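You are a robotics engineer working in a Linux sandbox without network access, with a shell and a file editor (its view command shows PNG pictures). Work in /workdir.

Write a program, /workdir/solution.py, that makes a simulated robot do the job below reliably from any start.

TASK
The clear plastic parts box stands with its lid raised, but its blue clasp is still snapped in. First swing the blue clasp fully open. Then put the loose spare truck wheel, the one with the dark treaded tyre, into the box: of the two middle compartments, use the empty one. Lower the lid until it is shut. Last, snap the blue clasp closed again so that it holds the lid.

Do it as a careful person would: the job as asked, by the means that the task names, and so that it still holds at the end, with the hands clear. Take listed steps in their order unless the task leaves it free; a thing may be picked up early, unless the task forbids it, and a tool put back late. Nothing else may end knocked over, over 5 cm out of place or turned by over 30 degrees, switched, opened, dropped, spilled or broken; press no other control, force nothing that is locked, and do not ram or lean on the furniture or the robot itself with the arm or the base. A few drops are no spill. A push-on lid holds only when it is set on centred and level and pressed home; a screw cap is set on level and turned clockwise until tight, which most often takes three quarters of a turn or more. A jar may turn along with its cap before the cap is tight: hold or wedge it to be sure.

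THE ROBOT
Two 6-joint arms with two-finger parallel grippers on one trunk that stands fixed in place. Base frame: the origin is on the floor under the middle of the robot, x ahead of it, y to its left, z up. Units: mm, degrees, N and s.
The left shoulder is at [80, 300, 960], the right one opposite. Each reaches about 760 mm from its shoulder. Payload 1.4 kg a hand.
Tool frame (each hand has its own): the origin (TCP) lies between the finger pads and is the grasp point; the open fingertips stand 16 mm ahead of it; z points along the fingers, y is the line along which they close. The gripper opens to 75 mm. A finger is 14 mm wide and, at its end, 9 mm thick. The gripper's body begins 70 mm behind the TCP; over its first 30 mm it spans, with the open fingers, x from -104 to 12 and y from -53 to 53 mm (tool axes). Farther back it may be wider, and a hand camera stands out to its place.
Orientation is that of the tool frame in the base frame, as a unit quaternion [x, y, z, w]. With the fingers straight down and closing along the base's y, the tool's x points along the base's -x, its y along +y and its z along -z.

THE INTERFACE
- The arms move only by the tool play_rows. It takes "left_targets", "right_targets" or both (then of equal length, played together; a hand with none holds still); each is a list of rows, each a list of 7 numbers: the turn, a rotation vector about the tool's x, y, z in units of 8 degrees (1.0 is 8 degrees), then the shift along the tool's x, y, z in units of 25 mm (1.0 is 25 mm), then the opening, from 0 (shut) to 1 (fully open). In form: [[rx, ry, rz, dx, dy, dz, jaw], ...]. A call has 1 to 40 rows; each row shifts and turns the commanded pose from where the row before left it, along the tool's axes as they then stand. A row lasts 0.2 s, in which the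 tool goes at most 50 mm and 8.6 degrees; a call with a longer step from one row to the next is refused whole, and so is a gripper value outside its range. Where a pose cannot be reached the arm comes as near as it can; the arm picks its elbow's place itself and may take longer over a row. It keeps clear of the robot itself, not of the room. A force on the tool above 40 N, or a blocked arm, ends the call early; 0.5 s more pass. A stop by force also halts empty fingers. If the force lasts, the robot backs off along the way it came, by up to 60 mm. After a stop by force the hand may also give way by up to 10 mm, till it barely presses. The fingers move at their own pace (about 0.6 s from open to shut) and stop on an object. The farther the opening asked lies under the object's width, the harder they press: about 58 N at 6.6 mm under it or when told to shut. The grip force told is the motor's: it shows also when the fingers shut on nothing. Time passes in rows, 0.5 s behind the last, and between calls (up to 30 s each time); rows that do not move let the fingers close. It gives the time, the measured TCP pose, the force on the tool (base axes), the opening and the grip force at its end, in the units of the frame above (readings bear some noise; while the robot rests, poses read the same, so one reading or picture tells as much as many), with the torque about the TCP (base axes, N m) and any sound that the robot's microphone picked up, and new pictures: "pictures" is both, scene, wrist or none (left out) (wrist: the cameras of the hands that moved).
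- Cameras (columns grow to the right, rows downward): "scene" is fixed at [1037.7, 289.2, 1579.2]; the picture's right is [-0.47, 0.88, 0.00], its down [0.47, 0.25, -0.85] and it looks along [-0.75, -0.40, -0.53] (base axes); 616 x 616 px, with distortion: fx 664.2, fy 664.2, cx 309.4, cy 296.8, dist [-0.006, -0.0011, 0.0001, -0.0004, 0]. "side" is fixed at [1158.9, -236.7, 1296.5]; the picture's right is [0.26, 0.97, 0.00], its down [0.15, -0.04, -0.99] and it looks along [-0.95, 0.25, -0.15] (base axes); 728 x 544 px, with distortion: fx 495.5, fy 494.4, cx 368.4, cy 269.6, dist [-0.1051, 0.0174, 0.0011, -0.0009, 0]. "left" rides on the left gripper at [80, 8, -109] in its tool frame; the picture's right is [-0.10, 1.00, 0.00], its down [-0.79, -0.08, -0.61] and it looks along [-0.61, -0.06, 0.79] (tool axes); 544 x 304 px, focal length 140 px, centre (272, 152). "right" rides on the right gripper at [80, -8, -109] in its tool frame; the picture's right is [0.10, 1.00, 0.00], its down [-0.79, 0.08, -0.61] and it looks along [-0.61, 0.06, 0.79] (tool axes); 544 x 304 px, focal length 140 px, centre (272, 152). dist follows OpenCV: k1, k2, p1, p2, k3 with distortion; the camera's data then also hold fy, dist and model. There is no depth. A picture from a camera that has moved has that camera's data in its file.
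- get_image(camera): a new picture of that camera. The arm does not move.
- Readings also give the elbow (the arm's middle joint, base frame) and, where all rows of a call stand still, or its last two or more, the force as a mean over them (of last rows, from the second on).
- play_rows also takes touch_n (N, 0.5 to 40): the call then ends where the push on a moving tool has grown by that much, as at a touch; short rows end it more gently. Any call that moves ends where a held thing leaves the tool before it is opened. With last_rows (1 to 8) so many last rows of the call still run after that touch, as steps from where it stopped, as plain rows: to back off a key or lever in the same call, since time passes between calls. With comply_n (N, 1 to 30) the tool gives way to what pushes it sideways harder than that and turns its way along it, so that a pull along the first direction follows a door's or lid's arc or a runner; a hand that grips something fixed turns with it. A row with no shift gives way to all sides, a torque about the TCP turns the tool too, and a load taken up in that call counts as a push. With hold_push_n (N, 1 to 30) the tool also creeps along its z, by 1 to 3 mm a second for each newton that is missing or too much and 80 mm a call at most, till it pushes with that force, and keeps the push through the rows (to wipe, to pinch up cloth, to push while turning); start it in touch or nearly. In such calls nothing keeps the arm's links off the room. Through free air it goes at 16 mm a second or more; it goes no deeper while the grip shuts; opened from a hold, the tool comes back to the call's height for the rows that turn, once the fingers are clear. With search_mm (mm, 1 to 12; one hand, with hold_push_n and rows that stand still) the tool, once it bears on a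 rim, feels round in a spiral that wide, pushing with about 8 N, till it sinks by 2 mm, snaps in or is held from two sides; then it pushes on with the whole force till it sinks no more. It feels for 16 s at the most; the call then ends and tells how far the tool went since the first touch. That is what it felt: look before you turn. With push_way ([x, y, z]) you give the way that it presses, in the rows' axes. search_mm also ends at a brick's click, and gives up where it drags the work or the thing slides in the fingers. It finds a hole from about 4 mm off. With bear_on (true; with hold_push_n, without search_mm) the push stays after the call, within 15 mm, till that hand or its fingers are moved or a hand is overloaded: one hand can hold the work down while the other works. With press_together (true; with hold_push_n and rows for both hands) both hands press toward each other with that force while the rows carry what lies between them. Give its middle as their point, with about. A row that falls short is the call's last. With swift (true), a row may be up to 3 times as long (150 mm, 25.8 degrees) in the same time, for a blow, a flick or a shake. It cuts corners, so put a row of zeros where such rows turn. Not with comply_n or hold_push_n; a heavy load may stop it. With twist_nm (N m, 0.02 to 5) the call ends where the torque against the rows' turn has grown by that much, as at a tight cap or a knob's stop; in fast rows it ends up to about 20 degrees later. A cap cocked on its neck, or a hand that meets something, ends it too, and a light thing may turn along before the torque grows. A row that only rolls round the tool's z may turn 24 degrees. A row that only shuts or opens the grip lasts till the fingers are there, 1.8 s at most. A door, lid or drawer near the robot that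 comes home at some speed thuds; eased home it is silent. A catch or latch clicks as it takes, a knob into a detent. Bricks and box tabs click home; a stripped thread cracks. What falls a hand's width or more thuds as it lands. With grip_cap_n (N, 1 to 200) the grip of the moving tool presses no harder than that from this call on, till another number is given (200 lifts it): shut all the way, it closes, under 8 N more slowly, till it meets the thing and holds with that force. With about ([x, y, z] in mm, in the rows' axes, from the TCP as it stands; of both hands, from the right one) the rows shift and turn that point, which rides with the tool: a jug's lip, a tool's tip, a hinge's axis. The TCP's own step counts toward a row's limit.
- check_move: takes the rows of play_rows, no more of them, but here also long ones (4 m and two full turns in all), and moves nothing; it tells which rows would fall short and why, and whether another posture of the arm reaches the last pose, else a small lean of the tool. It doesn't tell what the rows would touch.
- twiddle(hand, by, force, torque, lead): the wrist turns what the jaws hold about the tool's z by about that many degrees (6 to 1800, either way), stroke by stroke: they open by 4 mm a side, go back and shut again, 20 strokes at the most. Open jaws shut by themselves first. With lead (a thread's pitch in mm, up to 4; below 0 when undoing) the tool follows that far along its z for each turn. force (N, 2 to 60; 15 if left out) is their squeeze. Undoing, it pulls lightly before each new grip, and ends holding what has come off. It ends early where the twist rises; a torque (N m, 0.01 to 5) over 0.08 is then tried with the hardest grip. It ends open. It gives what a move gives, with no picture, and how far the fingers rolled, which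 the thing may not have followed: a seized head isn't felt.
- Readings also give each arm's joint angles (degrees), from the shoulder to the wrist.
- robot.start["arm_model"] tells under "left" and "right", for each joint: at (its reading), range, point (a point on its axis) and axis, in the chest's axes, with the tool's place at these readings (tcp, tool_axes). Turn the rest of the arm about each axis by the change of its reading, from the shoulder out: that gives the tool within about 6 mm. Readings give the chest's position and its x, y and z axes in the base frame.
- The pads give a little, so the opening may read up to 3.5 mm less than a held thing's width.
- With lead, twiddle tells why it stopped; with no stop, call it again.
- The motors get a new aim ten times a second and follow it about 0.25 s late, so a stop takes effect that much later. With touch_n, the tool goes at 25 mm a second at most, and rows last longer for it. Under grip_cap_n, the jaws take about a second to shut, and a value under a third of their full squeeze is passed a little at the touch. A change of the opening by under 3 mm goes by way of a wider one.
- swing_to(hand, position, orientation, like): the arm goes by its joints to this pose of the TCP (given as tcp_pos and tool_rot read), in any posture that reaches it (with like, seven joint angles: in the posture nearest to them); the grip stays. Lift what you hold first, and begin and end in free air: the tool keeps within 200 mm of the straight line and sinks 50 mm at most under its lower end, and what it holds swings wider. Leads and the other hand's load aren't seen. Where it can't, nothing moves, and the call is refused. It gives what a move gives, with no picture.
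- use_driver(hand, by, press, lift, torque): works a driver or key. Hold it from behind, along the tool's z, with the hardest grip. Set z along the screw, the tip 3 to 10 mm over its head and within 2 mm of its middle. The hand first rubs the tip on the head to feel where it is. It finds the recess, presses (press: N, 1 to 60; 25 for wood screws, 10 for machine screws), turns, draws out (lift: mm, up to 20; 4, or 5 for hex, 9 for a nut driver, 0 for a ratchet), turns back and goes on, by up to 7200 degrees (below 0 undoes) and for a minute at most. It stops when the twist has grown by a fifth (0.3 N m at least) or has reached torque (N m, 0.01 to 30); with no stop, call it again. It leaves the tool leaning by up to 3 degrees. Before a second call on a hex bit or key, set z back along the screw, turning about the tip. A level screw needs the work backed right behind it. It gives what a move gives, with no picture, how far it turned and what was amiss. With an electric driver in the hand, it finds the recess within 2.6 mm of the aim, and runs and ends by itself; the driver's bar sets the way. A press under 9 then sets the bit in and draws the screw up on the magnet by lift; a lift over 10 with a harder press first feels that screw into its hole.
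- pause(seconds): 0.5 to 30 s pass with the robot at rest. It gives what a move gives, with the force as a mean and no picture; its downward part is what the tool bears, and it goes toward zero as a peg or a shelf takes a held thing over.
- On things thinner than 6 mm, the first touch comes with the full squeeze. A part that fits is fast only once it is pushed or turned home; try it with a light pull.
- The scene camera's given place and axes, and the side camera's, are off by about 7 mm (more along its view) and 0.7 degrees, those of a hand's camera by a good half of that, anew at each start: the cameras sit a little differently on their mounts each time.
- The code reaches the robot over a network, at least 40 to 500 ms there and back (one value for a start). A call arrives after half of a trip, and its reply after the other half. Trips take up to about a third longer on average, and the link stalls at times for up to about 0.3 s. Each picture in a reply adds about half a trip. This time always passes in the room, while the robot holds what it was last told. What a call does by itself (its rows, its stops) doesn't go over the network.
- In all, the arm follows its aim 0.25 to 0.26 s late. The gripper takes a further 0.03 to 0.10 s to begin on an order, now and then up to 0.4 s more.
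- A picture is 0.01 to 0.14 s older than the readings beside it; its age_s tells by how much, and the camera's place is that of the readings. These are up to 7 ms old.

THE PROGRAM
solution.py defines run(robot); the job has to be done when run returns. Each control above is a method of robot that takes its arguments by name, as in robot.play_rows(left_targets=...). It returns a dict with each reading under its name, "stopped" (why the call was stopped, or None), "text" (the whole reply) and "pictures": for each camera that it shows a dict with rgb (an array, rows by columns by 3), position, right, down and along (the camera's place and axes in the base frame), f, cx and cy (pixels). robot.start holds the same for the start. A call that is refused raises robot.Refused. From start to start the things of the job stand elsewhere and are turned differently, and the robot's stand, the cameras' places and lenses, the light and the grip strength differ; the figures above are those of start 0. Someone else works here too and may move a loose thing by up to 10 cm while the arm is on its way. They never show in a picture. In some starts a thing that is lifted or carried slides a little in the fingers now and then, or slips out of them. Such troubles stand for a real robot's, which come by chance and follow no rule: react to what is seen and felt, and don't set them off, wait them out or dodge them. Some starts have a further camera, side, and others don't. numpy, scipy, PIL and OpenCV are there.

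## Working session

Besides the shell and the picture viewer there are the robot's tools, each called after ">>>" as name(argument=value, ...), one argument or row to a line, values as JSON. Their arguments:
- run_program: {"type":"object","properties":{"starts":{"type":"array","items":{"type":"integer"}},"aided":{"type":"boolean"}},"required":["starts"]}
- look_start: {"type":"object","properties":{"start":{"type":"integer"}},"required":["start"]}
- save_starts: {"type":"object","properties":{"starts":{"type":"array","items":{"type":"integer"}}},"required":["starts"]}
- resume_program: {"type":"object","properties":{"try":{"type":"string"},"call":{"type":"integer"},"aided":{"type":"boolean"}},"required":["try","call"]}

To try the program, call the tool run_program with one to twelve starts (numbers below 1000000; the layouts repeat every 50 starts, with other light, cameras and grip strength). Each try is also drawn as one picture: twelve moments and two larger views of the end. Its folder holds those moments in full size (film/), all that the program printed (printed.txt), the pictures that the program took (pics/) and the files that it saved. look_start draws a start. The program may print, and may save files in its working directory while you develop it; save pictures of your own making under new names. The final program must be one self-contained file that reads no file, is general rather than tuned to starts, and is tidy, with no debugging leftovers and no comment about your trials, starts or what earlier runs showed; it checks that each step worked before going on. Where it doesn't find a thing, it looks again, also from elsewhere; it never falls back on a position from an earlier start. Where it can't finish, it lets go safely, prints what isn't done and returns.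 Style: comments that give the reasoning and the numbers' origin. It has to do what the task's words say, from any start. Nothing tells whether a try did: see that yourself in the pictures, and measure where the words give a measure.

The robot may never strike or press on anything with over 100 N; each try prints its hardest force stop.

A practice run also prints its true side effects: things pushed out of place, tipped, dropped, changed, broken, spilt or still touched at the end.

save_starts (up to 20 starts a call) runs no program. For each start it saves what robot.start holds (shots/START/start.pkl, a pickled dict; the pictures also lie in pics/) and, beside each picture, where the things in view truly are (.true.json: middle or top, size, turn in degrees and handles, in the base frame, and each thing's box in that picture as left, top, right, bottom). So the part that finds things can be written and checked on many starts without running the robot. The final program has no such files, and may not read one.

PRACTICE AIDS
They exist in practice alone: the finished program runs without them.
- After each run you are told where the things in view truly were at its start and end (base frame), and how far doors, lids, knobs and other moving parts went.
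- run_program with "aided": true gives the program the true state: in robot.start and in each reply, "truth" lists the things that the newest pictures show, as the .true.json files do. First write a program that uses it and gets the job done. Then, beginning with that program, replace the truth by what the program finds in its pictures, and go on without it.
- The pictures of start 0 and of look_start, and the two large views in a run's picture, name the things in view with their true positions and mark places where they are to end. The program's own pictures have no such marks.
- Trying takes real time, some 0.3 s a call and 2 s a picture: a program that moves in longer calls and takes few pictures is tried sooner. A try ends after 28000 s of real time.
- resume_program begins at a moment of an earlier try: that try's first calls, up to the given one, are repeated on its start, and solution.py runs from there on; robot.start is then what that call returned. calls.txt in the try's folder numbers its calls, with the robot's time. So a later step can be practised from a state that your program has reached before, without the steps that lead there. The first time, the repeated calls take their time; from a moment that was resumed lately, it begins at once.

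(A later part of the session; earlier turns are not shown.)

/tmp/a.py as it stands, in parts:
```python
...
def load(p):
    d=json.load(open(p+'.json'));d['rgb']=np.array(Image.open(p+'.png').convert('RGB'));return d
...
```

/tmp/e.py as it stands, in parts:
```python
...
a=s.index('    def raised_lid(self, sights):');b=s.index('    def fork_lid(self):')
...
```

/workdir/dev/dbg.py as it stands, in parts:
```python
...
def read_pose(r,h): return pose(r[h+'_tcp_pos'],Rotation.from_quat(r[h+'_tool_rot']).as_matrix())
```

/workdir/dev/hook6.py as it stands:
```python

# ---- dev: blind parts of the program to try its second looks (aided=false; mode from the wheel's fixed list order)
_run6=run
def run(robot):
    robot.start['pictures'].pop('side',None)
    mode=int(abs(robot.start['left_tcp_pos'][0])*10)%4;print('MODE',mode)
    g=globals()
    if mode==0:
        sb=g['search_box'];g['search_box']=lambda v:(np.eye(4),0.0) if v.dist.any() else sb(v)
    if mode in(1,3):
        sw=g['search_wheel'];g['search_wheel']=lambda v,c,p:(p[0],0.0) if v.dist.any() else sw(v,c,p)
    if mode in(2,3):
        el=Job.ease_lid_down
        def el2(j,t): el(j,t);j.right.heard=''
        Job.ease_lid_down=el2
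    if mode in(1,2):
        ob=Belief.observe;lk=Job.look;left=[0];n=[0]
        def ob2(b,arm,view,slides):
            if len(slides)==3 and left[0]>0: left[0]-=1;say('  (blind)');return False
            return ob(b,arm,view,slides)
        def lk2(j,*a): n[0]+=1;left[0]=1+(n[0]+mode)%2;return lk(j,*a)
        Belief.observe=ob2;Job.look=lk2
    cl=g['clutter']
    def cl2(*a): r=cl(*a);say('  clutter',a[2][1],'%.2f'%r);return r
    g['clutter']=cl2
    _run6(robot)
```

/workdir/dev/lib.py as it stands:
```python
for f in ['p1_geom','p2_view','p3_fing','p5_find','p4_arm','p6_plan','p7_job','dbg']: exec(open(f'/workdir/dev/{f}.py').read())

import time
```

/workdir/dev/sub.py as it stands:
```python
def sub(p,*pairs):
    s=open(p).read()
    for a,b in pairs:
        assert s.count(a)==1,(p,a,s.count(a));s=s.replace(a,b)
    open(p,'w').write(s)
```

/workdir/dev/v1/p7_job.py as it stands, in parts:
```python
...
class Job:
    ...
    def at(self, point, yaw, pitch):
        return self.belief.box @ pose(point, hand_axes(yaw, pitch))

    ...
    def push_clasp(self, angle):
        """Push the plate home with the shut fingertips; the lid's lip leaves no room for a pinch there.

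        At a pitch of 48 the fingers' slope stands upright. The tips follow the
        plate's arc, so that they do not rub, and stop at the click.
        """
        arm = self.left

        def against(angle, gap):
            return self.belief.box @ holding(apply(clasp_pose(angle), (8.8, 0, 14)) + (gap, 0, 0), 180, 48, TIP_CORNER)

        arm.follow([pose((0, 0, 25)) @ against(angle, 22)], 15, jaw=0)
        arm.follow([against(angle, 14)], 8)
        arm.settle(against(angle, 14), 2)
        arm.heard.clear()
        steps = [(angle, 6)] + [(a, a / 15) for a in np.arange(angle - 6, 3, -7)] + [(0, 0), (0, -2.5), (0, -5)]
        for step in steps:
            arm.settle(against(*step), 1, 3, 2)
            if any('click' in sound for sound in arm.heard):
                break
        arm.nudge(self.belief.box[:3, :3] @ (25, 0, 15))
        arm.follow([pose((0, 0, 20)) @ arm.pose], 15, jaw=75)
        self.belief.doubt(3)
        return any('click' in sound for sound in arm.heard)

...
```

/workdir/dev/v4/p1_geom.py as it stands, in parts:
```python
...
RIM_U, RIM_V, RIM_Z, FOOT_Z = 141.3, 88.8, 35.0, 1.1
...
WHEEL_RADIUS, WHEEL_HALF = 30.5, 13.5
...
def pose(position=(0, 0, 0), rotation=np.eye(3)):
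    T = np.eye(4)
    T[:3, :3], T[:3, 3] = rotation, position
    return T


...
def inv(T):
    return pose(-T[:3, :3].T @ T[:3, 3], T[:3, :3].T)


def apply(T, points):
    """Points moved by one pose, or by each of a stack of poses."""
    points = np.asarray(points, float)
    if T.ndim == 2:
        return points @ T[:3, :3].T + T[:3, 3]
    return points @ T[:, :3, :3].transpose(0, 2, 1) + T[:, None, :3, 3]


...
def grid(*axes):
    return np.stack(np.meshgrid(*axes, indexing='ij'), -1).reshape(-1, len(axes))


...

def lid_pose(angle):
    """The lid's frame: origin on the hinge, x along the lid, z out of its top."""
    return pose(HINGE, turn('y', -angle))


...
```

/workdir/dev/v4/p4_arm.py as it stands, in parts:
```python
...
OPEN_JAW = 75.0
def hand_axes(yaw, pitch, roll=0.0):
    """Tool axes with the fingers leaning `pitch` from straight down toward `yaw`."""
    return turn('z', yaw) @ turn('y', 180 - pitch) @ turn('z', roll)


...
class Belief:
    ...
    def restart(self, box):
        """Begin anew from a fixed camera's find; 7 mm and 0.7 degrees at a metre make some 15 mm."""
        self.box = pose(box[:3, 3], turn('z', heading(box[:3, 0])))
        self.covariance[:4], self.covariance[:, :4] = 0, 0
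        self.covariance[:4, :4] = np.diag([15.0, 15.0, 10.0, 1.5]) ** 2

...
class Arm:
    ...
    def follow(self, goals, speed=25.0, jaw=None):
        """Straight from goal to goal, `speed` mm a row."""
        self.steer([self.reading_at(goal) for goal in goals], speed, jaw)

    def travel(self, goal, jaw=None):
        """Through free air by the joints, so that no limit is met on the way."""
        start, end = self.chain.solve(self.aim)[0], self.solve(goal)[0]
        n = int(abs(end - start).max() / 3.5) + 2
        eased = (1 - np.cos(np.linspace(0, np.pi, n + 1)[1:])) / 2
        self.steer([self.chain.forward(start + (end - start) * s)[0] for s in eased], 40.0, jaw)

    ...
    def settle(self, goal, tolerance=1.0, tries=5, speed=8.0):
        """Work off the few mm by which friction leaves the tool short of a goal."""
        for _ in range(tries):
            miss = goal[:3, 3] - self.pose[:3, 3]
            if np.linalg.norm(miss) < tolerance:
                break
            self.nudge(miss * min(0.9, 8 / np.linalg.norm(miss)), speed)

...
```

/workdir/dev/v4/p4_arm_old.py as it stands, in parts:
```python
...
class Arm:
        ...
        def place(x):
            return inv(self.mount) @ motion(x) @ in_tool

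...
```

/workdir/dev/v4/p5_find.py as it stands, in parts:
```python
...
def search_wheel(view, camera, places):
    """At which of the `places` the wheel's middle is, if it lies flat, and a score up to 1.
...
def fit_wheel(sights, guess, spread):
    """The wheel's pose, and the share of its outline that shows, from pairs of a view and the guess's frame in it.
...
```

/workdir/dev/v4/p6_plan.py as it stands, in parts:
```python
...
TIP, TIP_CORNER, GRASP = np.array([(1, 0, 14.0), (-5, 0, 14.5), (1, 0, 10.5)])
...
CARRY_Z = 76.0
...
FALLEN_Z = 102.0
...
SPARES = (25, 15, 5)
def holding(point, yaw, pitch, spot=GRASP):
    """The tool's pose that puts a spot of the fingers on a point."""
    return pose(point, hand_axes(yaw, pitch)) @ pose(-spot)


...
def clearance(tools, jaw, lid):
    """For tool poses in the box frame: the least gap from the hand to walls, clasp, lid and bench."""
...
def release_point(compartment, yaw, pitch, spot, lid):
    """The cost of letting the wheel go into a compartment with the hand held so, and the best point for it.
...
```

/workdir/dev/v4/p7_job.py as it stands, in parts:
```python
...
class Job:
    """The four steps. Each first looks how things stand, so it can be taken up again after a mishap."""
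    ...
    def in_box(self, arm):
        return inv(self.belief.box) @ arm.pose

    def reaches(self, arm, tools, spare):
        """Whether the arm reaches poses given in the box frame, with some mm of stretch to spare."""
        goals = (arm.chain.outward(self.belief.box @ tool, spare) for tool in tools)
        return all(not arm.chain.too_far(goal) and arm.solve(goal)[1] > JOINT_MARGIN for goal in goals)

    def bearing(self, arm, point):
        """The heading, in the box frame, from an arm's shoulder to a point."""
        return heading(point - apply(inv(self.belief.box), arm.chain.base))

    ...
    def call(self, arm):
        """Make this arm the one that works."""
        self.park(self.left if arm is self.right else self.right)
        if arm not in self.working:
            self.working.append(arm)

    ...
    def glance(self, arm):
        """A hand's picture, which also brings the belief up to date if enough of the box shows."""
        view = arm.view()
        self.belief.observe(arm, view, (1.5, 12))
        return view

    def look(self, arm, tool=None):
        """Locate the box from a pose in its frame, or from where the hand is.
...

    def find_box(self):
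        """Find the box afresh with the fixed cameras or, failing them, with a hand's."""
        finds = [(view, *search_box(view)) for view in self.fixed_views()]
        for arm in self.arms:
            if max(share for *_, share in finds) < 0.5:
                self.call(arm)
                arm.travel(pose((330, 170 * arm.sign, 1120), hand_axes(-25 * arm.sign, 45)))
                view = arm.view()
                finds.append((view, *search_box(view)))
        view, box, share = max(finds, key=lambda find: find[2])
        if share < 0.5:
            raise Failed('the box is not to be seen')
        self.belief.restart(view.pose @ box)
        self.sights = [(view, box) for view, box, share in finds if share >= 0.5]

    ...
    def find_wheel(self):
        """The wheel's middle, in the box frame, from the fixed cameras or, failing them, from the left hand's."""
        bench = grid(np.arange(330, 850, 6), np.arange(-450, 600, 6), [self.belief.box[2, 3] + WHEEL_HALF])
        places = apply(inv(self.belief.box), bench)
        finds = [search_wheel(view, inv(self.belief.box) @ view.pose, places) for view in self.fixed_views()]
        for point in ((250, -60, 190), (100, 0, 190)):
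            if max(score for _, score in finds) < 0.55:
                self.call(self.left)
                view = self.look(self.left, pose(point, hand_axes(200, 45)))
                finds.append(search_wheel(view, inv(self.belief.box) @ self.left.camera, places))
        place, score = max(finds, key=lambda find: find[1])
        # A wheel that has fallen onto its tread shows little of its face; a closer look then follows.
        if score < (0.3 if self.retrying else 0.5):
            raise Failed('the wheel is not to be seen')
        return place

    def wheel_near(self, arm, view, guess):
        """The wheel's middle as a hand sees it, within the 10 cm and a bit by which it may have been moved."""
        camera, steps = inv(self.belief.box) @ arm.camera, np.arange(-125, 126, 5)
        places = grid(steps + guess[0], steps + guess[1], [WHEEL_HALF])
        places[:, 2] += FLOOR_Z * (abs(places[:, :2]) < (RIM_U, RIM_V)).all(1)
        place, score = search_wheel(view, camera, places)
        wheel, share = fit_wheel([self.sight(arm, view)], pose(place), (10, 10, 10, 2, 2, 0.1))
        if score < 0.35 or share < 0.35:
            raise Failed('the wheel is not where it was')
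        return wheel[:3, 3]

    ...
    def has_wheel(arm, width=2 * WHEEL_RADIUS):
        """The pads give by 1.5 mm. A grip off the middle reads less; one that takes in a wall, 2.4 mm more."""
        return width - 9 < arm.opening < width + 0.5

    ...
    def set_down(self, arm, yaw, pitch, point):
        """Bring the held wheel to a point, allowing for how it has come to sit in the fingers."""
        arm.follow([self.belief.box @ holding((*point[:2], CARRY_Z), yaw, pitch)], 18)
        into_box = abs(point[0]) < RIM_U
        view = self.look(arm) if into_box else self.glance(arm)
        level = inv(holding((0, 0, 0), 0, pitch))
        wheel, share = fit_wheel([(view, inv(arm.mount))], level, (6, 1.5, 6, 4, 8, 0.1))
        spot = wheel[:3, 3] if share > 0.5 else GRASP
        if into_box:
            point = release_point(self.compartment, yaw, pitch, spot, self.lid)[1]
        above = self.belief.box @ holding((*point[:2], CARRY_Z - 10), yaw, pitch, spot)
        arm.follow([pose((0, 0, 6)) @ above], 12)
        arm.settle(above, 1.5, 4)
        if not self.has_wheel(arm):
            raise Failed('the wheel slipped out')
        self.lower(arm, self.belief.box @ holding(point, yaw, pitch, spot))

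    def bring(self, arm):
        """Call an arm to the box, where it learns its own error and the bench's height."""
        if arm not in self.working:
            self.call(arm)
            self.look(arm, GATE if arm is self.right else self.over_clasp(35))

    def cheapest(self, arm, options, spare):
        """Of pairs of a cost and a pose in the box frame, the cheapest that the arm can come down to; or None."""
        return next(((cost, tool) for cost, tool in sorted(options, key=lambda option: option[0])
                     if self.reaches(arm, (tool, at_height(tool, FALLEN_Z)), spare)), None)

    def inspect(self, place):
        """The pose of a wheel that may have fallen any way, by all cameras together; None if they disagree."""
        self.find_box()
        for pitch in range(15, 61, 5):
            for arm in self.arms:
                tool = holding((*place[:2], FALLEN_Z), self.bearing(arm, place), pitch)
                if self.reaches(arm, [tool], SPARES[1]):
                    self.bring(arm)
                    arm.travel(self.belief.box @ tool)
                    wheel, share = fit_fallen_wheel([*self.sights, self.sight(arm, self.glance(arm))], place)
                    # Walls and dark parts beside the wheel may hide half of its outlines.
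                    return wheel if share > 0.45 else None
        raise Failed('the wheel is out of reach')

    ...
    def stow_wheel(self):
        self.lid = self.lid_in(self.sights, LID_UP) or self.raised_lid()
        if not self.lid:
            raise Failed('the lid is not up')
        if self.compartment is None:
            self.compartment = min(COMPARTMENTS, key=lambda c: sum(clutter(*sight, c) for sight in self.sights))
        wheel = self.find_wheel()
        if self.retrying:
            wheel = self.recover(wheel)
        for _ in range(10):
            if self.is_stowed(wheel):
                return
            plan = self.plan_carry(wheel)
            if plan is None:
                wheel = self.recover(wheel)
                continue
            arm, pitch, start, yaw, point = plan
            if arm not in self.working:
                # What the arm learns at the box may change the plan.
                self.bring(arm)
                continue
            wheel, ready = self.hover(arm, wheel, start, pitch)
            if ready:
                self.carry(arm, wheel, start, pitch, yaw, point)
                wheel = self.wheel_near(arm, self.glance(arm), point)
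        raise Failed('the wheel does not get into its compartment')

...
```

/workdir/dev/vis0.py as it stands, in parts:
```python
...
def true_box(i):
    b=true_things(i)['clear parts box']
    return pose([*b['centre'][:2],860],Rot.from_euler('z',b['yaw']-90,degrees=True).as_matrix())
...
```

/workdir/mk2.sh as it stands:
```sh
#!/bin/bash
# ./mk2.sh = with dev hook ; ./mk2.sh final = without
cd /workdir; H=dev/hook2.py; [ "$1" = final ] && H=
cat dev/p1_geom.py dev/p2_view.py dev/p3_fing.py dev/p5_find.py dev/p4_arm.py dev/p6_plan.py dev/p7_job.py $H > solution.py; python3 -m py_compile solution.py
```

```bash
cd /workdir; sed -n 70,110p runs/032_start600022/dbg.txt | cut -c1-200; cat > /tmp/c.py <<'E'
exec(open('/workdir/dev/lib.py').read())
import sys
L=pickle.load(open('/workdir/runs/032_start600022/log.pkl','rb'))
B=true_box(600022)
for r in L[76:96]:
    if 'left_tcp_pos' not in r: print(r['n'],r['call']);continue
    T=inv(B)@read_pose(r,'left');a=r.get('args',{})
    rows=np.array(a.get('left_targets',[[0]*7]))
    print(r['n'],len(rows),T[:3,3],'pitch %.1f'%np.degrees(np.arccos(-T[2,2])),'F',np.array(r['left_contact_force']),'w',r['left_gripper_width'],np.array(r['left_joint angles']), T[:3,:3]@rows[:,3:6].sum(0)*25)
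E
python3 /tmp/c.py
```

```text
95 search_box (.) -> (. 0.778) 
95 find_box () -> None 
97 obs r 1 454:0.53/437:0.51/437:0.51 n2.3 d [ 6.7 -2.8 13.3] at [  7. 191. 181.] | c 70.0 l 79.8 box [571.0, -43.0] -151.0 w [ 1.7 40.2 18. ]
99 obs r 1 463:0.54/462:0.54/462:0.54 n1.0 d [ 1.5 -0.1  0.2] at [  3. 191. 171.] | c 70.0 l 79.8 box [571.0, -43.0] -151.0 w [ 1.7 40.2 18. ]
101 obs r 1 859:0.75/861:0.76 n6.7 d [12.9 19.7 -0.9] at [-116.   12.  125.] | c 70.0 l 105.0 box [584.0, -53.0] -147.0 w [ 1.7 39.4 18. ]
101 search_wheel (. . .) -> ([-92.  -16.9  25. ] 0.162) 
101 FALLEN [-107.5  -27.9   36.2] axis [-96.  -8.  28.] tilt 74 share 0.44 true tilt 0 | c 70.0 l 105.0 box [584.0, -53.0] -147.0 w [ 1.7 39.4 18. ]
101 plan_carry ([-138.   -14.9   18.7]) -> None 
101 recover RAISED Failed('the wheel is not to be made out')
101 stow_wheel RAISED Failed('the wheel is not to be made out')
102 grip (R 75) -> None w 75.0
105 search_box (.) -> (. 0.829) 
105 find_box () -> None 
105 lid_angle (((. .)) 60 1) -> (104 115) 
108 obs l 1 443:0.62/446:0.63/446:0.63 n2.9 d [ 18.3   3.6 -11.4] at [273. -53. 179.] | c 70.0 l 105.0 box [584.0, -53.0] -147.0 w [ 1.7 39.4 18. ]
110 obs l 1 520:0.66/517:0.66/520:0.66 n0.9 d [-0.8 -0.5  0.2] at [254. -57. 191.] | c 70.0 l 105.0 box [584.0, -53.0] -147.0 w [ 1.7 39.4 18. ]
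110 search_wheel (. . .) -> ([ 0.3 40.2 13.5] 0.847) 
110 find_wheel () -> [ 0.3 40.2 13.5] 
112 search_box (.) -> (. 0.826) 
112 find_box () -> None 
114 obs r 1 483:0.57/480:0.56/480:0.56 n1.0 d [ 3.8 -3.3  8.2] at [  3. 191. 178.] | c 70.0 l 105.0 box [584.0, -53.0] -147.0 w [ 1.7 39.4 18. ]
116 obs r 1 1303:0.77/1303:0.77 n1.1 d [-1.8  1.4 -2.7] at [ -2.  49. 112.] | c 70.0 l 105.0 box [584.0, -53.0] -147.0 w [ 1.7 39.4 18. ]
116 search_wheel (. . .) -> ([ 2.3 50.2 25. ] 0.751) 
116 FALLEN [ 1.4 39.8 17.8] axis [  2.  -2. 100.] tilt 1 share 0.81 true tilt 0 | c 70.0 l 105.0 box [584.0, -53.0] -147.0 w [ 1.7 39.4 18. ]
116 recover ([ 0.3 40.2 13.5]) -> [ 1.4 39.8 17.8] 
116 stow_wheel () -> None 
118 obs r 1 473:0.55/472:0.55/472:0.55 n1.3 d [ 2.3 -1.4  2.2] at [  3. 187. 171.] | c 70.0 l 105.0 box [584.0, -53.0] -147.0 w [ 1.7 39.4 18. ]
120 lid_angle (((. .)) 60 2.5) -> (104 59.6) 
120 lid_angle (((. .)) 60 1) -> (104 117) 
123 grip (R 28) -> None w 28.8
125 obs r 1 629:0.85/629:0.85 n1.0 d [ 4.4 -0.8  5.2] at [ 49.  77. 217.] | c 70.0 l 40.9 box [584.0, -53.0] -147.0 w [ 1.7 39.4 18. ]
127 obs r 1 764:0.90/764:0.90 n0.9 d [-1.3  0.6  0.5] at [100.  78. 107.] | c 70.0 l 14.2 box [584.0, -53.0] -147.0 w [ 1.7 39.4 18. ]
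130 obs r 1 770:0.86/768:0.85 n0.7 d [-0.7  0.7  1.1] at [110.  81.  71.] | c 70.0 l 5.2 box [584.0, -53.0] -147.0 w [ 1.7 39.4 18. ]
   !call 138 {'heard': 'thud'}
142 obs r 1 462:0.53/461:0.53/463:0.53 n1.7 d [-2.3 -3.7 -6.9] at [ -1. 186. 158.] | c 70.0 l -0.0 box [584.0, -53.0] -147.0 w [ 1.7 39.4 18. ]
144 lid_angle (((. .)) 60 2.5) -> (86 -2.24) 
146 obs r 1 711:0.63/708:0.62/711:0.63 n1.9 d [-0.4  2.   1.7] at [ 69. 127. 115.] | c 70.0 l -0.0 box [584.0, -53.0] -147.0 w [ 1.7 39.4 18. ]
146 lid_angle (((. .)) 2.5 1) -> (29 14.1) 
146 lower_lid () -> None 
150 obs l 1 435:0.64/440:0.65/440:0.65 n2.9 d [ 11.3   0.6 -18.2] at [199.  52.  87.] | c 70.0 l -0.0 box [584.0, -53.0] -147.0 w [ 1.7 39.4 18. ]
152 obs l 1 531:0.70/532:0.70/532:0.70 n1.0 d [-0.2  0.5  0.6] at [187.  52. 104.] | c 70.0 l -0.0 box [584.0, -53.0] -147.0 w [ 1.7 39.4 18. ]
76 1 [240.8 -95.7  11.2] pitch 42.4 F [ 1.1 -1.   2.6] w 74.9 [ 12.7  25.4   0.  106.9   5.4  91.6  -1. ] [ 0.5 -0.1 -4.9]
77 6 [240.8 -96.7  11. ] pitch 42.7 F [0.7 0.  1.9] w 59.7 [ 12.6  25.4   0.  107.1   4.9  91.5  -1. ] [0. 0. 0.]
78 7 [242.4 -93.8  64.7] pitch 40.6 F [ 0.4  0.4 -1.3] w 59.7 [12.7 21.5  0.  98.4 19.6 91.6 -1.1] [-1.3 -0.9 69.8]
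79 16 [ 1.5 37.7 71.1] pitch 41.1 F [ 9.4 -8.2  1.4] w 59.7 [ 40.4  61.    0.   30.3  49.5 103.4  10.9] [-227.7  159.2   -3.9]
80 get_image
81 3 [15.  43.1 47.2] pitch 38.5 F [ 0.4  0.4 -0.9] w 59.7 [ 40.5  57.2   0.   41.8  44.6 103.3  11.1] [ 15.7   2.3 -20.2]
82 1 [13.1 41.  54.7] pitch 38.8 F [-10.8   8.   -3.4] w 59.7 [ 40.3  57.7   0.   39.2  46.2 103.3  11.1] [-1.5 -1.1  0.9]
83 1 [12.7 42.4 50.9] pitch 39.1 F [ 1.8 -1.2 -0.1] w 59.7 [ 40.5  57.2   0.   41.2  44.6 103.3  11.2] [ 0.   0.7 -5.9]
84 1 [13.2 41.4 50.1] pitch 39.2 F [ 3.2 -3.2  2.8] w 59.7 [ 40.4  57.1   0.   41.5  44.3 103.3  11.1] [ 0.3 -0.7 -2.6]
85 1 [14.3 42.3 44.6] pitch 38.8 F [ 1.7 -2.6  0.3] w 59.7 [ 40.4  56.9   0.   43.1  43.3 103.3  11.2] [-0.1  0.3 -1.9]
86 5 [10.  40.4 30.2] pitch 40.2 F [ 3.4 -3.7  1.3] w 59.7 [ 40.4  56.2   0.   48.4  37.2 103.6  11.2] [ -0.4  -0.1 -24.5]
87 1 [ 9.7 40.2 28.5] pitch 40.9 F [ 1.7 -1.3  4.6] w 59.7 [ 40.5  55.4   0.   50.6  35.  103.7  11.2] [ 1.2  0.6 -7.9]
88 2 [ 8.8 40.6 27.9] pitch 42.0 F [ 2.9 -2.3  5.3] w 59.7 [ 40.5  54.4   0.   53.   32.6 103.7  11.2] [ 1.3  0.6 -7.9]
89 1 [ 6.6 39.2 27.3] pitch 43.1 F [ 3.1 -3.8  6.9] w 59.7 [ 40.4  53.7   0.   55.1  29.9 103.5  11.2] [ 1.4  0.3 -7.9]
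90 4 [ 4.4 39.6 27.4] pitch 43.7 F [ 2.5 -1.9  4.9] w 66.2 [ 40.5  53.7   0.   55.4  29.  103.7  11.6] [0. 0. 0.]
91 5 [13.6 42.1 30.8] pitch 40.7 F [-8.4  7.7 -2.4] w 66.6 [ 40.5  54.2   0.   52.   35.1 103.6  11.6] [ 0.9  0.2 30. ]
92 4 [18.3 46.2 49.7] pitch 36.1 F [-1.   0.2 -2.7] w 74.2 [ 40.5  59.7   0.   35.4  50.8 102.7  11.8] [-8.6 -2.  35.8]
93 get_image
94 31 [579.4  15.9 148.7] pitch 19.4 F [ 2.  -1.8  0.1] w 75.2 [-30.4 -15.6   0.  111.2  65.1  92.3  -1.9] [564.  270.  110.6]
95 get_image
```

```bash
cd /workdir; cat > /tmp/d.py <<'E'
import glob,re,pickle,numpy as np
out=[]
for d in sorted(glob.glob('runs/0[0-9][0-9]_start*')):
    try: t=open(d+'/dbg.txt').read().split('\n')
    except: continue
    for i,l in enumerate(t[:-1]):
        m=re.match(r'(\d+) obs (\w) (\d) .* d \[(.*?)\] at \[(.*?)\]',l)
        if m and re.match(m.group(1)+' fit_wheel d',t[i+1]):
            dd=np.array(m.group(4).split(),float);at=np.array(m.group(5).split(),float)
            if abs(at[0])>100: continue
            try:
                L=pickle.load(open(d+'/log.pkl','rb'));n=int(m.group(1));side={'l':'left','r':'right'}[m.group(2)]
                e=L[n-1][side+'_joint angles'][3]
            except Exception as ex: e=-1
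            out.append((d[5:],m.group(2),np.linalg.norm(dd).round(1),e))
print(len(out))
a=np.array([o[2:] for o in out]);print(np.percentile(a[:,0],[50,75,90,97,100]))
for o in sorted(out,key=lambda o:-o[2])[:12]: print(o)
print()
for o in sorted(out,key=lambda o:o[3])[:14]: print(o)
E
timeout 500 python3 /tmp/d.py
```

```text
82
[ 4.6    5.55   7.26  18.461 93.   ]
('018_start8018', 'l', np.float64(93.0), 86.6)
('023_start8031', 'l', np.float64(92.0), 84.0)
('032_start600022', 'l', np.float64(21.6), 30.3)
('014_start17', 'l', np.float64(14.3), 54.1)
('031_start600088', 'l', np.float64(12.1), 56.4)
('023_start5037', 'l', np.float64(9.1), 53.2)
('013_start4', 'l', np.float64(7.4), 49.7)
('031_start600058', 'l', np.float64(7.4), 48.7)
('017_start9037', 'l', np.float64(7.3), 53.8)
('015_start118', 'l', np.float64(6.9), 51.7)
('014_start4', 'l', np.float64(6.8), 47.3)
('017_start57042', 'l', np.float64(6.8), 46.7)

('019_start242', 'l', np.float64(1.7), -1)
('020_start219', 'l', np.float64(2.6), -1)
('020_start242', 'l', np.float64(3.7), -1)
('022_start211', 'r', np.float64(1.0), -1)
('022_start219', 'l', np.float64(3.3), -1)
('022_start237', 'l', np.float64(4.2), -1)
('032_start600032', 'l', np.float64(4.6), 25.6)
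('032_start600022', 'l', np.float64(21.6), 30.3)
('014_start3', 'l', np.float64(4.6), 37.9)
('018_start6008', 'l', np.float64(4.5), 38.4)
('032_start600034', 'l', np.float64(5.3), 38.5)
('014_start32', 'l', np.float64(2.6), 39.4)
('016_start172', 'l', np.float64(5.7), 39.7)
('017_start20039', 'l', np.float64(4.4), 45.1)
```

```bash
cd /workdir; sed -n 288,313p dev/p7_job.py; grep -h "plan_carry" runs/*_start22/dbg.txt runs/*_start32/dbg.txt runs/032_start600032/dbg.txt runs/*_start172/dbg.txt runs/*_start222/dbg.txt runs/*_start232/dbg.txt| cut -c1-150; python3 -c "
import numpy as np;np.set_printoptions(precision=0,suppress=True);r=np.load('/tmp/rows.npy');print(r[[22,23,32,3,8,34]])"
```

```text
                    return arm, pitch, start, yaw, point
        return None

    def plan_carry(self, wheel):
        """Arm, pitch, heading at the wheel, and heading and point where it is set down.

        The pitch is the same at both ends, so the wheel stays level. If no arm
        reaches both the wheel and the compartment, one arm first puts it in
        front of the box for the other. None if there is no way.
        """
        # A wheel whose middle is nearer to the box than its radius cannot lie flat on the bench.
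        if (abs(wheel[:2]) < np.add((RIM_U, RIM_V), WHEEL_RADIUS - 3)).all():
            return None
        # At a pitch of 50 the camera only just clears the bench, so that comes late.
        for spare, steepest in zip(np.repeat(SPARES, (1, 2, 1)), (45, 45, 50, 50)):
            ways = self.ways_down(spare, steepest)
            plan = self.first_carry(wheel, ways, spare)
            for relay in RELAYS:
                if plan is None and self.first_carry(relay, ways, spare):
                    halfway = ((arm, pitch, self.way_in(arm, relay, pitch, spare), relay)
                               for pitch in range(10, steepest + 1, 5) for arm in self.arms)
                    plan = self.first_carry(wheel, halfway, spare)
            if plan is not None:
                return plan
        return None

44 plan_carry ([ 257.  -222.1   13.5]) -> (L 45 -125 -145 [-7.5 41.9 36. ]) 
46 plan_carry ([ 257.  -222.1   13.5]) -> (L 45 -125 -161 [-7.5 41.9 39. ]) 
75 plan_carry ([ 258.6 -219.4   13.5]) -> (L 45 -125 -146 [-7.5 41.9 36. ]) 
47 plan_carry ([234.5 -83.5  13.5]) -> (L 45 -134 -159 [-7.5 41.9 39. ]) 
49 plan_carry ([234.5 -83.5  13.5]) -> (L 45 -135 -144 [-7.5 41.9 36. ]) 
51 plan_carry ([235.6 -99.   15.2]) -> (L 45 -134 -160 [-7.5 41.9 39. ]) 
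[[ 580.  -56.  860.  122.  538.  197.  237.  -98.]
 [ 480. -128.  860.  122.  436.  127.  240.  -98.]
 [ 580.  -72.  860.  122.  629.  262.  257. -219.]
 [ 580.  -80.  860.  122.  671.  255.  236. -255.]
 [ 576.  -50.  860.  122.  519.  243.  279. -107.]
 [ 583.  -50.  860.  122.  528.  257.  289. -116.]]grep: runs/*_start22/dbg.txt: No such file or directory
grep: runs/*_start222/dbg.txt: No such file or directory
grep: runs/*_start232/dbg.txt: No such file or directory
```

```bash
cd /workdir; cat > /tmp/e.py <<'E'
exec(open('dev/sub.py').read())
sub('dev/p7_job.py',
("""        for point in ((250, -60, 190), (100, 0, 190)):
            if max(score for _, score in finds) < 0.55:
                self.call(self.left)
                view = self.look(self.left, pose(point, hand_axes(200, 45)))
                finds.append(search_wheel(view, inv(self.belief.box) @ self.left.camera, places))
""",
"""        arm = self.left
        # Over the bench before the box, beside it and over the box. So steep a hand sees from right below it on.
        for point in np.array([(330, -30, 160), (220, -100, 160), (150, 50, 160)]):
            tool = pose(point, hand_axes(self.bearing(arm, point), 15))
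            if max(score for _, score in finds) < 0.55 and self.reaches(arm, [tool], SPARES[1]):
                self.bring(arm)
                arm.travel(self.belief.box @ tool)
                view, camera = self.glance(arm), inv(self.belief.box) @ arm.camera
                # Beyond half a metre the wheel is under 17 px wide, and any dark spot would pass for it.
                finds.append(search_wheel(view, camera, places[np.linalg.norm(places - camera[:3, 3], axis=1) < 500]))
"""),
("""        arm.follow([self.belief.box @ holding((*point[:2], CARRY_Z), yaw, pitch)], 18)
        into_box = abs(point[0]) < RIM_U
        view = self.look(arm) if into_box else self.glance(arm)
        level = inv(holding((0, 0, 0), 0, pitch))
        wheel, share = fit_wheel([(view, inv(arm.mount))], level, (6, 1.5, 6, 4, 8, 0.1))
        spot = wheel[:3, 3] if share > 0.5 else GRASP
        if into_box:
            point = release_point(self.compartment, yaw, pitch, spot, self.lid)[1]
        above = self.belief.box @ holding((*point[:2], CARRY_Z - 10), yaw, pitch, spot)
        arm.follow([pose((0, 0, 6)) @ above], 12)
        arm.settle(above, 1.5, 4)
        if not self.has_wheel(arm):
""",
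"""        arm.follow([self.belief.box @ holding((*point[:2], CARRY_Z), yaw, pitch)], 18)
        level = inv(holding((0, 0, 0), 0, pitch))
        for _ in range(3):
            before = self.in_box(arm)
            view = self.look_over(arm, point)
            correction = np.linalg.norm((self.in_box(arm) - before)[:3, 3])
            wheel, share = fit_wheel([(view, inv(arm.mount))], level, (6, 1.5, 6, 4, 8, 0.1))
            spot = wheel[:3, 3] if share > 0.5 else GRASP
            if over_box(point):
                point = release_point(self.compartment, yaw, pitch, spot, self.lid)[1]
            above = self.belief.box @ holding((*point[:2], CARRY_Z - 10), yaw, pitch, spot)
            arm.follow([pose((0, 0, 6)) @ above], 12)
            arm.settle(above, 1.5, 4)
            # An error beyond the usual 5 mm may be gone again after the move, above all near full stretch.
            if correction < 8:
                break
        if not self.has_wheel(arm):
"""),
("""    def find_box(self):
""",
"""    def look_over(self, arm, point):
        \"\"\"A hand's picture from above a point. Only over the box does it have to show the rims.\"\"\"
        return self.look(arm) if over_box(point) else self.glance(arm)

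    def find_box(self):
"""),
("wheel = self.wheel_near(arm, self.glance(arm), point)","wheel = self.wheel_near(arm, self.look_over(arm, point), point)"),
("""        for pitch in range(15, 61, 5):
            for arm in self.arms:
                tool = holding((*place[:2], FALLEN_Z), self.bearing(arm, place), pitch)
                if self.reaches(arm, [tool], SPARES[1]):
""",
"""        # Near the hinge the hand has to stay back from the raised lid.
        for back, pitch in grid((0, 50, 100), range(15, 61, 5)):
            for arm in self.arms:
                tool = holding((place[0] + back, place[1], FALLEN_Z), self.bearing(arm, place), pitch)
                if clearance([tool], OPEN_JAW, self.lid)[0] > 20 and self.reaches(arm, [tool], SPARES[1]):
"""),
("""        if (abs(wheel[:2]) < np.add((RIM_U, RIM_V), WHEEL_RADIUS - 3)).all():
""","""        if over_box(wheel, WHEEL_RADIUS - 3):
"""),
("""FLOOR_Z * (abs(places[:, :2]) < (RIM_U, RIM_V)).all(1)""","""FLOOR_Z * over_box(places)"""),
)
sub('dev/p1_geom.py',
("""def lid_pose(angle):
""","""def over_box(points, margin=0):
    return (abs(points[..., :2]) < (RIM_U + margin, RIM_V + margin)).all(-1)


def lid_pose(angle):
"""))
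E
python3 /tmp/e.py; ./mk2.sh; cat > /tmp/v.py <<'E'
exec(open('/workdir/dev/lib.py').read())
rows=np.load('/tmp/rows.npy')
class R:
    Refused=Exception
res=[]
for s in range(0,50):
    r=R();r.start=pickle.load(open(f'/workdir/shots/{s}/start.pkl','rb'))
    j=Job(r);j.belief.restart(true_box(s));arm=j.left;o=[]
    for point in np.array([(330, -30, 160), (220, -100, 160), (150, 50, 160)]):
        tool = pose(point, hand_axes(j.bearing(arm, point), 15))
        ok=j.reaches(arm,[tool],15)
        cam=tool@arm.mount;w=apply(inv(cam),[*rows[s,-2:],13.5]);px=w[:2]/w[2]*140+(272,152)
        o.append('%d (%4d %4d d%3d)'%(ok,*px,np.linalg.norm(w)))
    print(s,rows[s,:2],*o)
E
python3 /tmp/v.py
```

```text
0 [ 480. -141.] 1 ( 312  124 d329) 0 ( 319   59 d260) 0 ( 482  -38 d321)
1 [580. -95.] 1 ( 282  153 d380) 0 ( 293  112 d288) 0 ( 401   89 d348)
2 [580. -33.] 1 ( 283  150 d381) 0 ( 307  108 d296) 0 ( 412   90 d370)
3 [580. -80.] 1 ( 311  157 d409) 0 ( 337  118 d322) 0 ( 461   83 d408)
4 [514.   0.] 1 ( 306  129 d331) 0 ( 351   59 d276) 1 ( 493    4 d356)
5 [582.  50.] 1 ( 285  132 d323) 0 ( 330   71 d265) 0 ( 434   62 d350)
6 [ 480. -115.] 1 ( 306  165 d453) 0 ( 313  136 d351) 0 ( 436   96 d409)
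7 [530. -81.] 1 ( 314  147 d395) 0 ( 339  102 d313) 0 ( 476   50 d394)
8 [576. -50.] 1 ( 278  121 d306) 0 ( 298   47 d246) 0 ( 419   22 d305)
9 [ 580. -150.] 1 ( 295  158 d413) 0 ( 301  124 d315) 0 ( 410   94 d373)
10 [ 530. -121.] 1 ( 338  137 d387) 0 ( 366   83 d314) 0 ( 543   -3 d400)
11 [ 530. -159.] 1 ( 297  158 d410) 0 ( 299  125 d311) 0 ( 415   88 d362)
12 [530. -51.] 1 ( 272  142 d349) 0 ( 286   92 d267) 0 ( 396   67 d321)
13 [530.  70.] 1 ( 276  164 d443) 0 ( 316  134 d360) 1 ( 409  123 d452)
14 [530.  45.] 1 ( 299  128 d323) 0 ( 353   58 d274) 1 ( 478   27 d361)
15 [480. -47.] 1 ( 269  155 d393) 1 ( 282  117 d298) 1 ( 392   91 d347)
16 [ 530. -195.] 1 ( 288  138 d340) 0 ( 279   87 d259) 0 ( 398   38 d294)
17 [580. -52.] 1 ( 276  166 d439) 0 ( 292  136 d338) 0 ( 388  122 d404)
18 [530. -44.] 1 ( 285  118 d300) 0 ( 309   38 d244) 1 ( 441   -3 d305)
19 [580.  11.] 1 ( 278  156 d406) 0 ( 307  120 d319) 0 ( 403  107 d398)
20 [ 530. -174.] 1 ( 289  122 d318) 0 ( 284   56 d251) 0 ( 412   -4 d292)
21 [ 480. -155.] 1 ( 280  137 d337) 0 ( 270   84 d258) 0 ( 389   35 d285)
22 [580. -56.] 1 ( 262  128 d317) 0 ( 273   64 d247) 0 ( 386   49 d294)
23 [ 480. -128.] 1 ( 278  126 d310) 0 ( 272   59 d241) 0 ( 404    0 d276)
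24 [ 480. -163.] 1 ( 276  122 d308) 0 ( 261   52 d245) 0 ( 385  -10 d268)
25 [ 530. -173.] 1 ( 330  133 d370) 0 ( 343   81 d293) 0 ( 501    1 d366)
26 [ 530. -163.] 1 ( 303  122 d314) 0 ( 308   52 d248) 0 ( 458  -26 d306)
27 [ 530. -135.] 1 ( 317  158 d433) 0 ( 329  124 d338) 0 ( 459   77 d408)
28 [ 480. -147.] 1 ( 324  100 d298) 0 ( 341    2 d251) 0 ( 561 -178 d316)
29 [530.  88.] 1 ( 249  140 d347) 0 ( 287   97 d274) 1 ( 376  102 d348)
30 [530. -97.] 1 ( 284  144 d368) 0 ( 293   99 d281) 0 ( 409   64 d335)
31 [530.  28.] 1 ( 300  139 d348) 0 ( 349   81 d288) 1 ( 478   45 d378)
32 [580. -72.] 1 ( 304  145 d380) 0 ( 330   98 d300) 0 ( 453   61 d381)
33 [580. -47.] 1 ( 297  141 d356) 0 ( 326   89 d281) 0 ( 447   57 d363)
34 [583. -50.] 1 ( 284  118 d305) 0 ( 309   41 d248) 0 ( 434   11 d312)
35 [ 530. -189.] 1 ( 302  146 d374) 0 ( 300  104 d284) 0 ( 424   54 d333)
36 [ 580. -169.] 1 ( 317  105 d303) 0 ( 335   13 d253) 0 ( 513  -89 d322)
37 [530. -88.] 1 ( 333  118 d328) 0 ( 375   36 d276) 0 ( 583  -78 d362)
38 [530. -84.] 1 ( 315  145 d377) 0 ( 341   96 d299) 0 ( 486   39 d380)
39 [530. -58.] 1 ( 313  129 d334) 0 ( 349   61 d272) 0 ( 507   -7 d353)
40 [ 580. -183.] 1 ( 330   95 d293) 0 ( 356  -14 d251) 0 ( 584 -171 d326)
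41 [530. -13.] 1 ( 260  167 d452) 0 ( 279  141 d350) 1 ( 372  130 d408)
42 [580.  55.] 1 ( 280  148 d373) 0 ( 320  106 d300) 1 ( 417   98 d390)
43 [530. -93.] 1 ( 289  145 d364) 0 ( 302   98 d279) 0 ( 419   61 d337)
44 [530.  71.] 1 ( 245  127 d317) 0 ( 277   71 d252) 1 ( 371   81 d312)
45 [530. -24.] 1 ( 251  126 d311) 0 ( 263   62 d242) 1 ( 375   53 d284)
46 [ 530. -237.] 1 ( 310  129 d331) 0 ( 303   71 d255) 0 ( 450   -9 d307)
47 [562.   0.] 1 ( 267  146 d356) 0 ( 292  101 d274) 0 ( 394   91 d343)
48 [ 580. -121.] 1 ( 335  129 d358) 0 ( 370   65 d294) 0 ( 548  -18 d385)
49 [580. -37.] 1 ( 286  164 d434) 0 ( 308  132 d339) 0 ( 409  115 d416)
```

```bash
cd /workdir; cat > /tmp/e.py <<'E'
exec(open('dev/sub.py').read())
sub('dev/p7_job.py',
("""        # Over the bench before the box, beside it and over the box. So steep a hand sees from right below it on.
        for point in np.array([(330, -30, 160), (220, -100, 160), (150, 50, 160)]):
            tool = pose(point, hand_axes(self.bearing(arm, point), 15))
            if max(score for _, score in finds) < 0.55 and self.reaches(arm, [tool], SPARES[1]):
                self.bring(arm)
                arm.travel(self.belief.box @ tool)
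                view, camera = self.glance(arm), inv(self.belief.box) @ arm.camera
""",
"""        # From before the box, from farther out and from over the clasp. The steeper the hand, the nearer it sees.
        for point in np.array([(330, -30, 160), (270, -130, 160), (160, 50, 160)]):
            if max(score for _, score in finds) >= 0.55:
                break
            tools = [(pitch, pose(point, hand_axes(self.bearing(arm, point), pitch))) for pitch in range(15, 51, 5)]
            way = self.cheapest(arm, tools, SPARES[1])
            if way is not None:
                self.bring(arm)
                arm.travel(self.belief.box @ way[1])
                view, camera = self.glance(arm), inv(self.belief.box) @ arm.camera
"""))
E
python3 /tmp/e.py; ./mk2.sh; cat > /tmp/v.py <<'E'
exec(open('/workdir/dev/lib.py').read())
rows=np.load('/tmp/rows.npy')
class R:
    Refused=Exception
res=[]
for s in range(0,50,3):
    r=R();r.start=pickle.load(open(f'/workdir/shots/{s}/start.pkl','rb'))
    j=Job(r);j.belief.restart(true_box(s));arm=j.left;o=[]
    for point in np.array([(330, -30, 160), (270, -130, 160), (160, 50, 160)]):
        way=j.cheapest(arm,[(pitch, pose(point, hand_axes(j.bearing(arm, point), pitch))) for pitch in range(15, 51, 5)],15)
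        if way is None: o.append('none');continue
        cam=way[1]@arm.mount;w=apply(inv(cam),[*rows[s,-2:],13.5]);px=w[:2]/w[2]*140+(272,152)
        o.append('%d (%4d %4d d%3d)'%(way[0],*px,np.linalg.norm(w)))
    print(s,rows[s,:2],*o)
E
python3 /tmp/v.py; cat dev/hook6.py >> solution.py; awk 'length>120' dev/p[1-7]_*.py | grep -v "^$" | head
```

```text
0 [ 480. -141.] 15 ( 312  124 d329) 15 ( 284   83 d264) 20 ( 489  -41 d315)
3 [580. -80.] 15 ( 311  157 d409) 30 ( 301  106 d311) 25 ( 463   72 d403)
6 [ 480. -115.] 15 ( 306  165 d453) 15 ( 282  146 d363) 15 ( 429  101 d412)
9 [ 580. -150.] 15 ( 295  158 d413) 30 ( 269  111 d322) 35 ( 421   64 d364)
12 [530. -51.] 15 ( 272  142 d349) 20 ( 251   95 d271) 15 ( 390   74 d323)
15 [480. -47.] 15 ( 269  155 d393) 15 ( 249  124 d310) 15 ( 386   97 d350)
18 [530. -44.] 15 ( 285  118 d300) 20 ( 269   46 d236) 15 ( 430   10 d304)
21 [ 480. -155.] 15 ( 280  137 d337) 15 ( 241   99 d276) 20 ( 390   34 d281)
24 [ 480. -163.] 15 ( 276  122 d308) 15 ( 232   73 d260) 20 ( 388  -12 d262)
27 [ 530. -135.] 15 ( 317  158 d433) 20 ( 297  129 d343) 25 ( 463   66 d404)
30 [530. -97.] 15 ( 284  144 d368) 20 ( 261  103 d288) 20 ( 407   63 d334)
33 [580. -47.] 15 ( 297  141 d356) 30 ( 290   78 d265) 20 ( 445   56 d360)
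36 [ 580. -169.] 15 ( 317  105 d303) 35 ( 299    0 d218) 35 ( 692 -243 d292)
39 [530. -58.] 15 ( 313  129 d334) 20 ( 309   73 d259) 15 ( 492    7 d353)
42 [580.  55.] 15 ( 280  148 d373) 30 ( 285   88 d281) 15 ( 408  104 d391)
45 [530. -24.] 15 ( 251  126 d311) 20 ( 223   60 d247) 15 ( 368   62 d285)
48 [ 580. -121.] 15 ( 335  129 d358) 30 ( 332   63 d271) 30 ( 612  -60 d369)
```

>>> run_program(
  starts=[600023,600022,600032,600029],
  aided=true,
)

```text
start 600023: the program ran to its end; ended at 340 s after 200 calls; force stops 0; side effects: none; picture: runs/033_start600023/film.png
truly, at the start (base frame, mm): parts box clasp middle [357.0, -25.0, 891.0], turned to 0.0 degrees (shut 0.0, open 70.0); spare truck wheel middle [436.0, 127.0, 874.0], turned -120.0 degrees; middle right compartment top [442.0, -152.0, 863.0], turned -148.0 degrees; parts box lid middle [550.0, -240.0, 1042.0], turned to 85.0 degrees (shut 0.0, open 105.0); washer middle [389.0, -106.0, 865.0], turned -147.0 degrees; washer middle [391.0, -71.0, 865.0], turned -147.0 degrees; clear parts box middle [480.0, -128.0, 878.0], turned -148.0 degrees; ball bearing middle [512.0, -120.0, 867.0], turned -147.0 degrees; blue spare wheel hub middle [566.0, -210.0, 873.0], turned -127.0 degrees; washer middle [394.0, -37.0, 865.0], turned -147.0 degrees; nut middle [458.0, -50.0, 868.0], turned -97.0 degrees; grey spare wheel hub middle [571.0, -160.0, 873.0], turned -147.0 degrees; ball bearing middle [526.0, -87.0, 867.0], turned -147.0 degrees; nut middle [479.0, 1.0, 868.0], turned -147.0 degrees; nut middle [468.0, -24.0, 868.0], turned -122.0 degrees; white USB test lamp middle [697.0, 103.0, 864.0], turned 105.0 degrees
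truly, at the end (base frame, mm): parts box clasp middle [365.0, -28.0, 891.0], turned to 0.0 degrees (shut 0.0, open 70.0); spare truck wheel middle [455.0, -158.0, 878.0], turned 178.0 degrees; middle right compartment top [448.0, -156.0, 863.0], turned -149.0 degrees; parts box lid middle [485.0, -131.0, 898.0], turned to -0.0 degrees (shut 0.0, open 105.0); washer middle [395.0, -109.0, 865.0], turned -147.0 degrees; blue spare wheel hub middle [572.0, -215.0, 873.0], turned -127.0 degrees; clear parts box middle [487.0, -132.0, 878.0], turned -149.0 degrees; washer middle [397.0, -75.0, 865.0], turned -147.0 degrees; ball bearing middle [517.0, -125.0, 867.0], turned -147.0 degrees; failed grey print with shifted layers middle [656.0, 581.0, 867.0], turned 164.0 degrees; grey spare wheel hub middle [576.0, -165.0, 873.0], turned -147.0 degrees; washer middle [400.0, -41.0, 865.0], turned -147.0 degrees
truly, parts that move: parts box clasp turns from 0 (shut) to 70 (open) degrees: 0 at the start, 0 to 70 on the way, 0 at the end; parts box lid turns from 0 (shut) to 105 (open) degrees: 85 at the start, -0 to 85 on the way, -0 at the end
MODE 1
Done.

start 600022: the program ran to its end; ended at 299 s after 147 calls; force stops 0; side effects: none; picture: runs/033_start600022/film.png
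truly, at the start (base frame, mm): parts box clasp middle [457.0, 47.0, 891.0], turned to 0.0 degrees (shut 0.0, open 70.0); spare truck wheel middle [538.0, 197.0, 874.0], turned -79.0 degrees; middle right compartment top [542.0, -80.0, 863.0], turned -148.0 degrees; parts box lid middle [650.0, -168.0, 1042.0], turned to 85.0 degrees (shut 0.0, open 105.0); washer middle [489.0, -34.0, 865.0], turned -147.0 degrees; washer middle [494.0, 35.0, 865.0], turned -147.0 degrees; nut middle [579.0, 73.0, 868.0], turned -147.0 degrees; clear parts box middle [580.0, -56.0, 878.0], turned -148.0 degrees; nut middle [568.0, 48.0, 868.0], turned -122.0 degrees; blue spare wheel hub middle [666.0, -138.0, 873.0], turned -127.0 degrees; washer middle [491.0, 1.0, 865.0], turned -147.0 degrees; nut middle [558.0, 22.0, 868.0], turned -97.0 degrees; ball bearing middle [612.0, -48.0, 867.0], turned -147.0 degrees; grey spare wheel hub middle [671.0, -88.0, 873.0], turned -147.0 degrees; ball bearing middle [626.0, -15.0, 867.0], turned -147.0 degrees; sponge middle [795.0, -300.0, 876.0]
truly, at the end (base frame, mm): parts box clasp middle [452.0, 51.0, 891.0], turned to 0.0 degrees (shut 0.0, open 70.0); spare truck wheel middle [541.0, -85.0, 878.0], turned -108.0 degrees; middle right compartment top [536.0, -77.0, 863.0], turned -148.0 degrees; parts box lid middle [573.0, -51.0, 898.0], turned to -0.0 degrees (shut 0.0, open 105.0)
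truly, parts that move: parts box clasp turns from 0 (shut) to 70 (open) degrees: 0 at the start, 0 to 70 on the way, 0 at the end; parts box lid turns from 0 (shut) to 105 (open) degrees: 85 at the start, -0 to 85 on the way, -0 at the end
MODE 3
Done.

start 600032: the program ran to its end; ended at 357 s after 224 calls; force stops 0; side effects: none; picture: runs/033_start600032/film.png
truly, at the start (base frame, mm): parts box clasp middle [457.0, 31.0, 891.0], turned to 0.0 degrees (shut 0.0, open 70.0); spare truck wheel middle [629.0, 262.0, 874.0], turned -170.0 degrees; middle right compartment top [542.0, -96.0, 863.0], turned -148.0 degrees; parts box lid middle [650.0, -184.0, 1042.0], turned to 85.0 degrees (shut 0.0, open 105.0); washer middle [489.0, -50.0, 865.0], turned -147.0 degrees; clear parts box middle [580.0, -72.0, 878.0], turned -148.0 degrees; washer middle [494.0, 19.0, 865.0], turned -147.0 degrees; washer middle [491.0, -15.0, 865.0], turned -147.0 degrees; nut middle [579.0, 57.0, 868.0], turned -147.0 degrees; blue spare wheel hub middle [666.0, -154.0, 873.0], turned -127.0 degrees; nut middle [568.0, 32.0, 868.0], turned -122.0 degrees; ball bearing middle [612.0, -64.0, 867.0], turned -147.0 degrees; nut middle [558.0, 6.0, 868.0], turned -97.0 degrees; grey spare wheel hub middle [671.0, -104.0, 873.0], turned -147.0 degrees; ball bearing middle [626.0, -31.0, 867.0], turned -147.0 degrees; sponge middle [795.0, -300.0, 876.0]
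truly, at the end (base frame, mm): parts box clasp middle [456.0, 31.0, 891.0], turned to 0.0 degrees (shut 0.0, open 70.0); spare truck wheel middle [548.0, -97.0, 878.0], turned 164.0 degrees; middle right compartment top [542.0, -95.0, 863.0], turned -148.0 degrees; parts box lid middle [578.0, -69.0, 898.0], turned to -0.0 degrees (shut 0.0, open 105.0)
truly, parts that move: parts box clasp turns from 0 (shut) to 70 (open) degrees: 0 at the start, 0 to 70 on the way, 0 at the end; parts box lid turns from 0 (shut) to 105 (open) degrees: 85 at the start, -0 to 85 on the way, -0 at the end
MODE 1
Done.

start 600029: the program ran to its end; ended at 319 s after 161 calls; force stops 0; side effects: none; picture: runs/033_start600029/film.png
truly, at the start (base frame, mm): parts box clasp middle [407.0, 191.0, 891.0], turned to 0.0 degrees (shut 0.0, open 70.0); spare truck wheel middle [533.0, 359.0, 874.0], turned -76.0 degrees; middle right compartment top [492.0, 64.0, 863.0], turned -148.0 degrees; parts box lid middle [600.0, -24.0, 1042.0], turned to 85.0 degrees (shut 0.0, open 105.0); washer middle [444.0, 179.0, 865.0], turned -147.0 degrees; nut middle [529.0, 217.0, 868.0], turned -147.0 degrees; washer middle [441.0, 145.0, 865.0], turned -147.0 degrees; nut middle [518.0, 192.0, 868.0], turned -122.0 degrees; nut middle [508.0, 166.0, 868.0], turned -97.0 degrees; washer middle [439.0, 110.0, 865.0], turned -147.0 degrees; ball bearing middle [576.0, 129.0, 867.0], turned -147.0 degrees; clear parts box middle [530.0, 88.0, 878.0], turned -148.0 degrees; ball bearing middle [562.0, 96.0, 867.0], turned -147.0 degrees; grey spare wheel hub middle [621.0, 56.0, 873.0], turned -147.0 degrees; white USB test lamp middle [747.0, 319.0, 864.0],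 turned 105.0 degrees; sponge middle [745.0, -250.0, 876.0]
truly, at the end (base frame, mm): parts box clasp middle [409.0, 189.0, 891.0], turned to 0.0 degrees (shut 0.0, open 70.0); spare truck wheel middle [502.0, 63.0, 878.0], turned -82.0 degrees; middle right compartment top [495.0, 62.0, 863.0], turned -148.0 degrees; parts box lid middle [531.0, 88.0, 898.0], turned to -0.0 degrees (shut 0.0, open 105.0); washer middle [445.0, 177.0, 865.0], turned -146.0 degrees; nut middle [529.0, 216.0, 868.0], turned -146.0 degrees; washer middle [443.0, 142.0, 865.0], turned -146.0 degrees; nut middle [519.0, 190.0, 868.0], turned -121.0 degrees; nut middle [510.0, 165.0, 868.0], turned -96.0 degrees; washer middle [441.0, 108.0, 865.0], turned -146.0 degrees
truly, parts that move: parts box clasp turns from 0 (shut) to 70 (open) degrees: 0 at the start, 0 to 70 on the way, 0 at the end; parts box lid turns from 0 (shut) to 105 (open) degrees: 85 at the start, -0 to 85 on the way, -0 at the end
MODE 0
Done.
```

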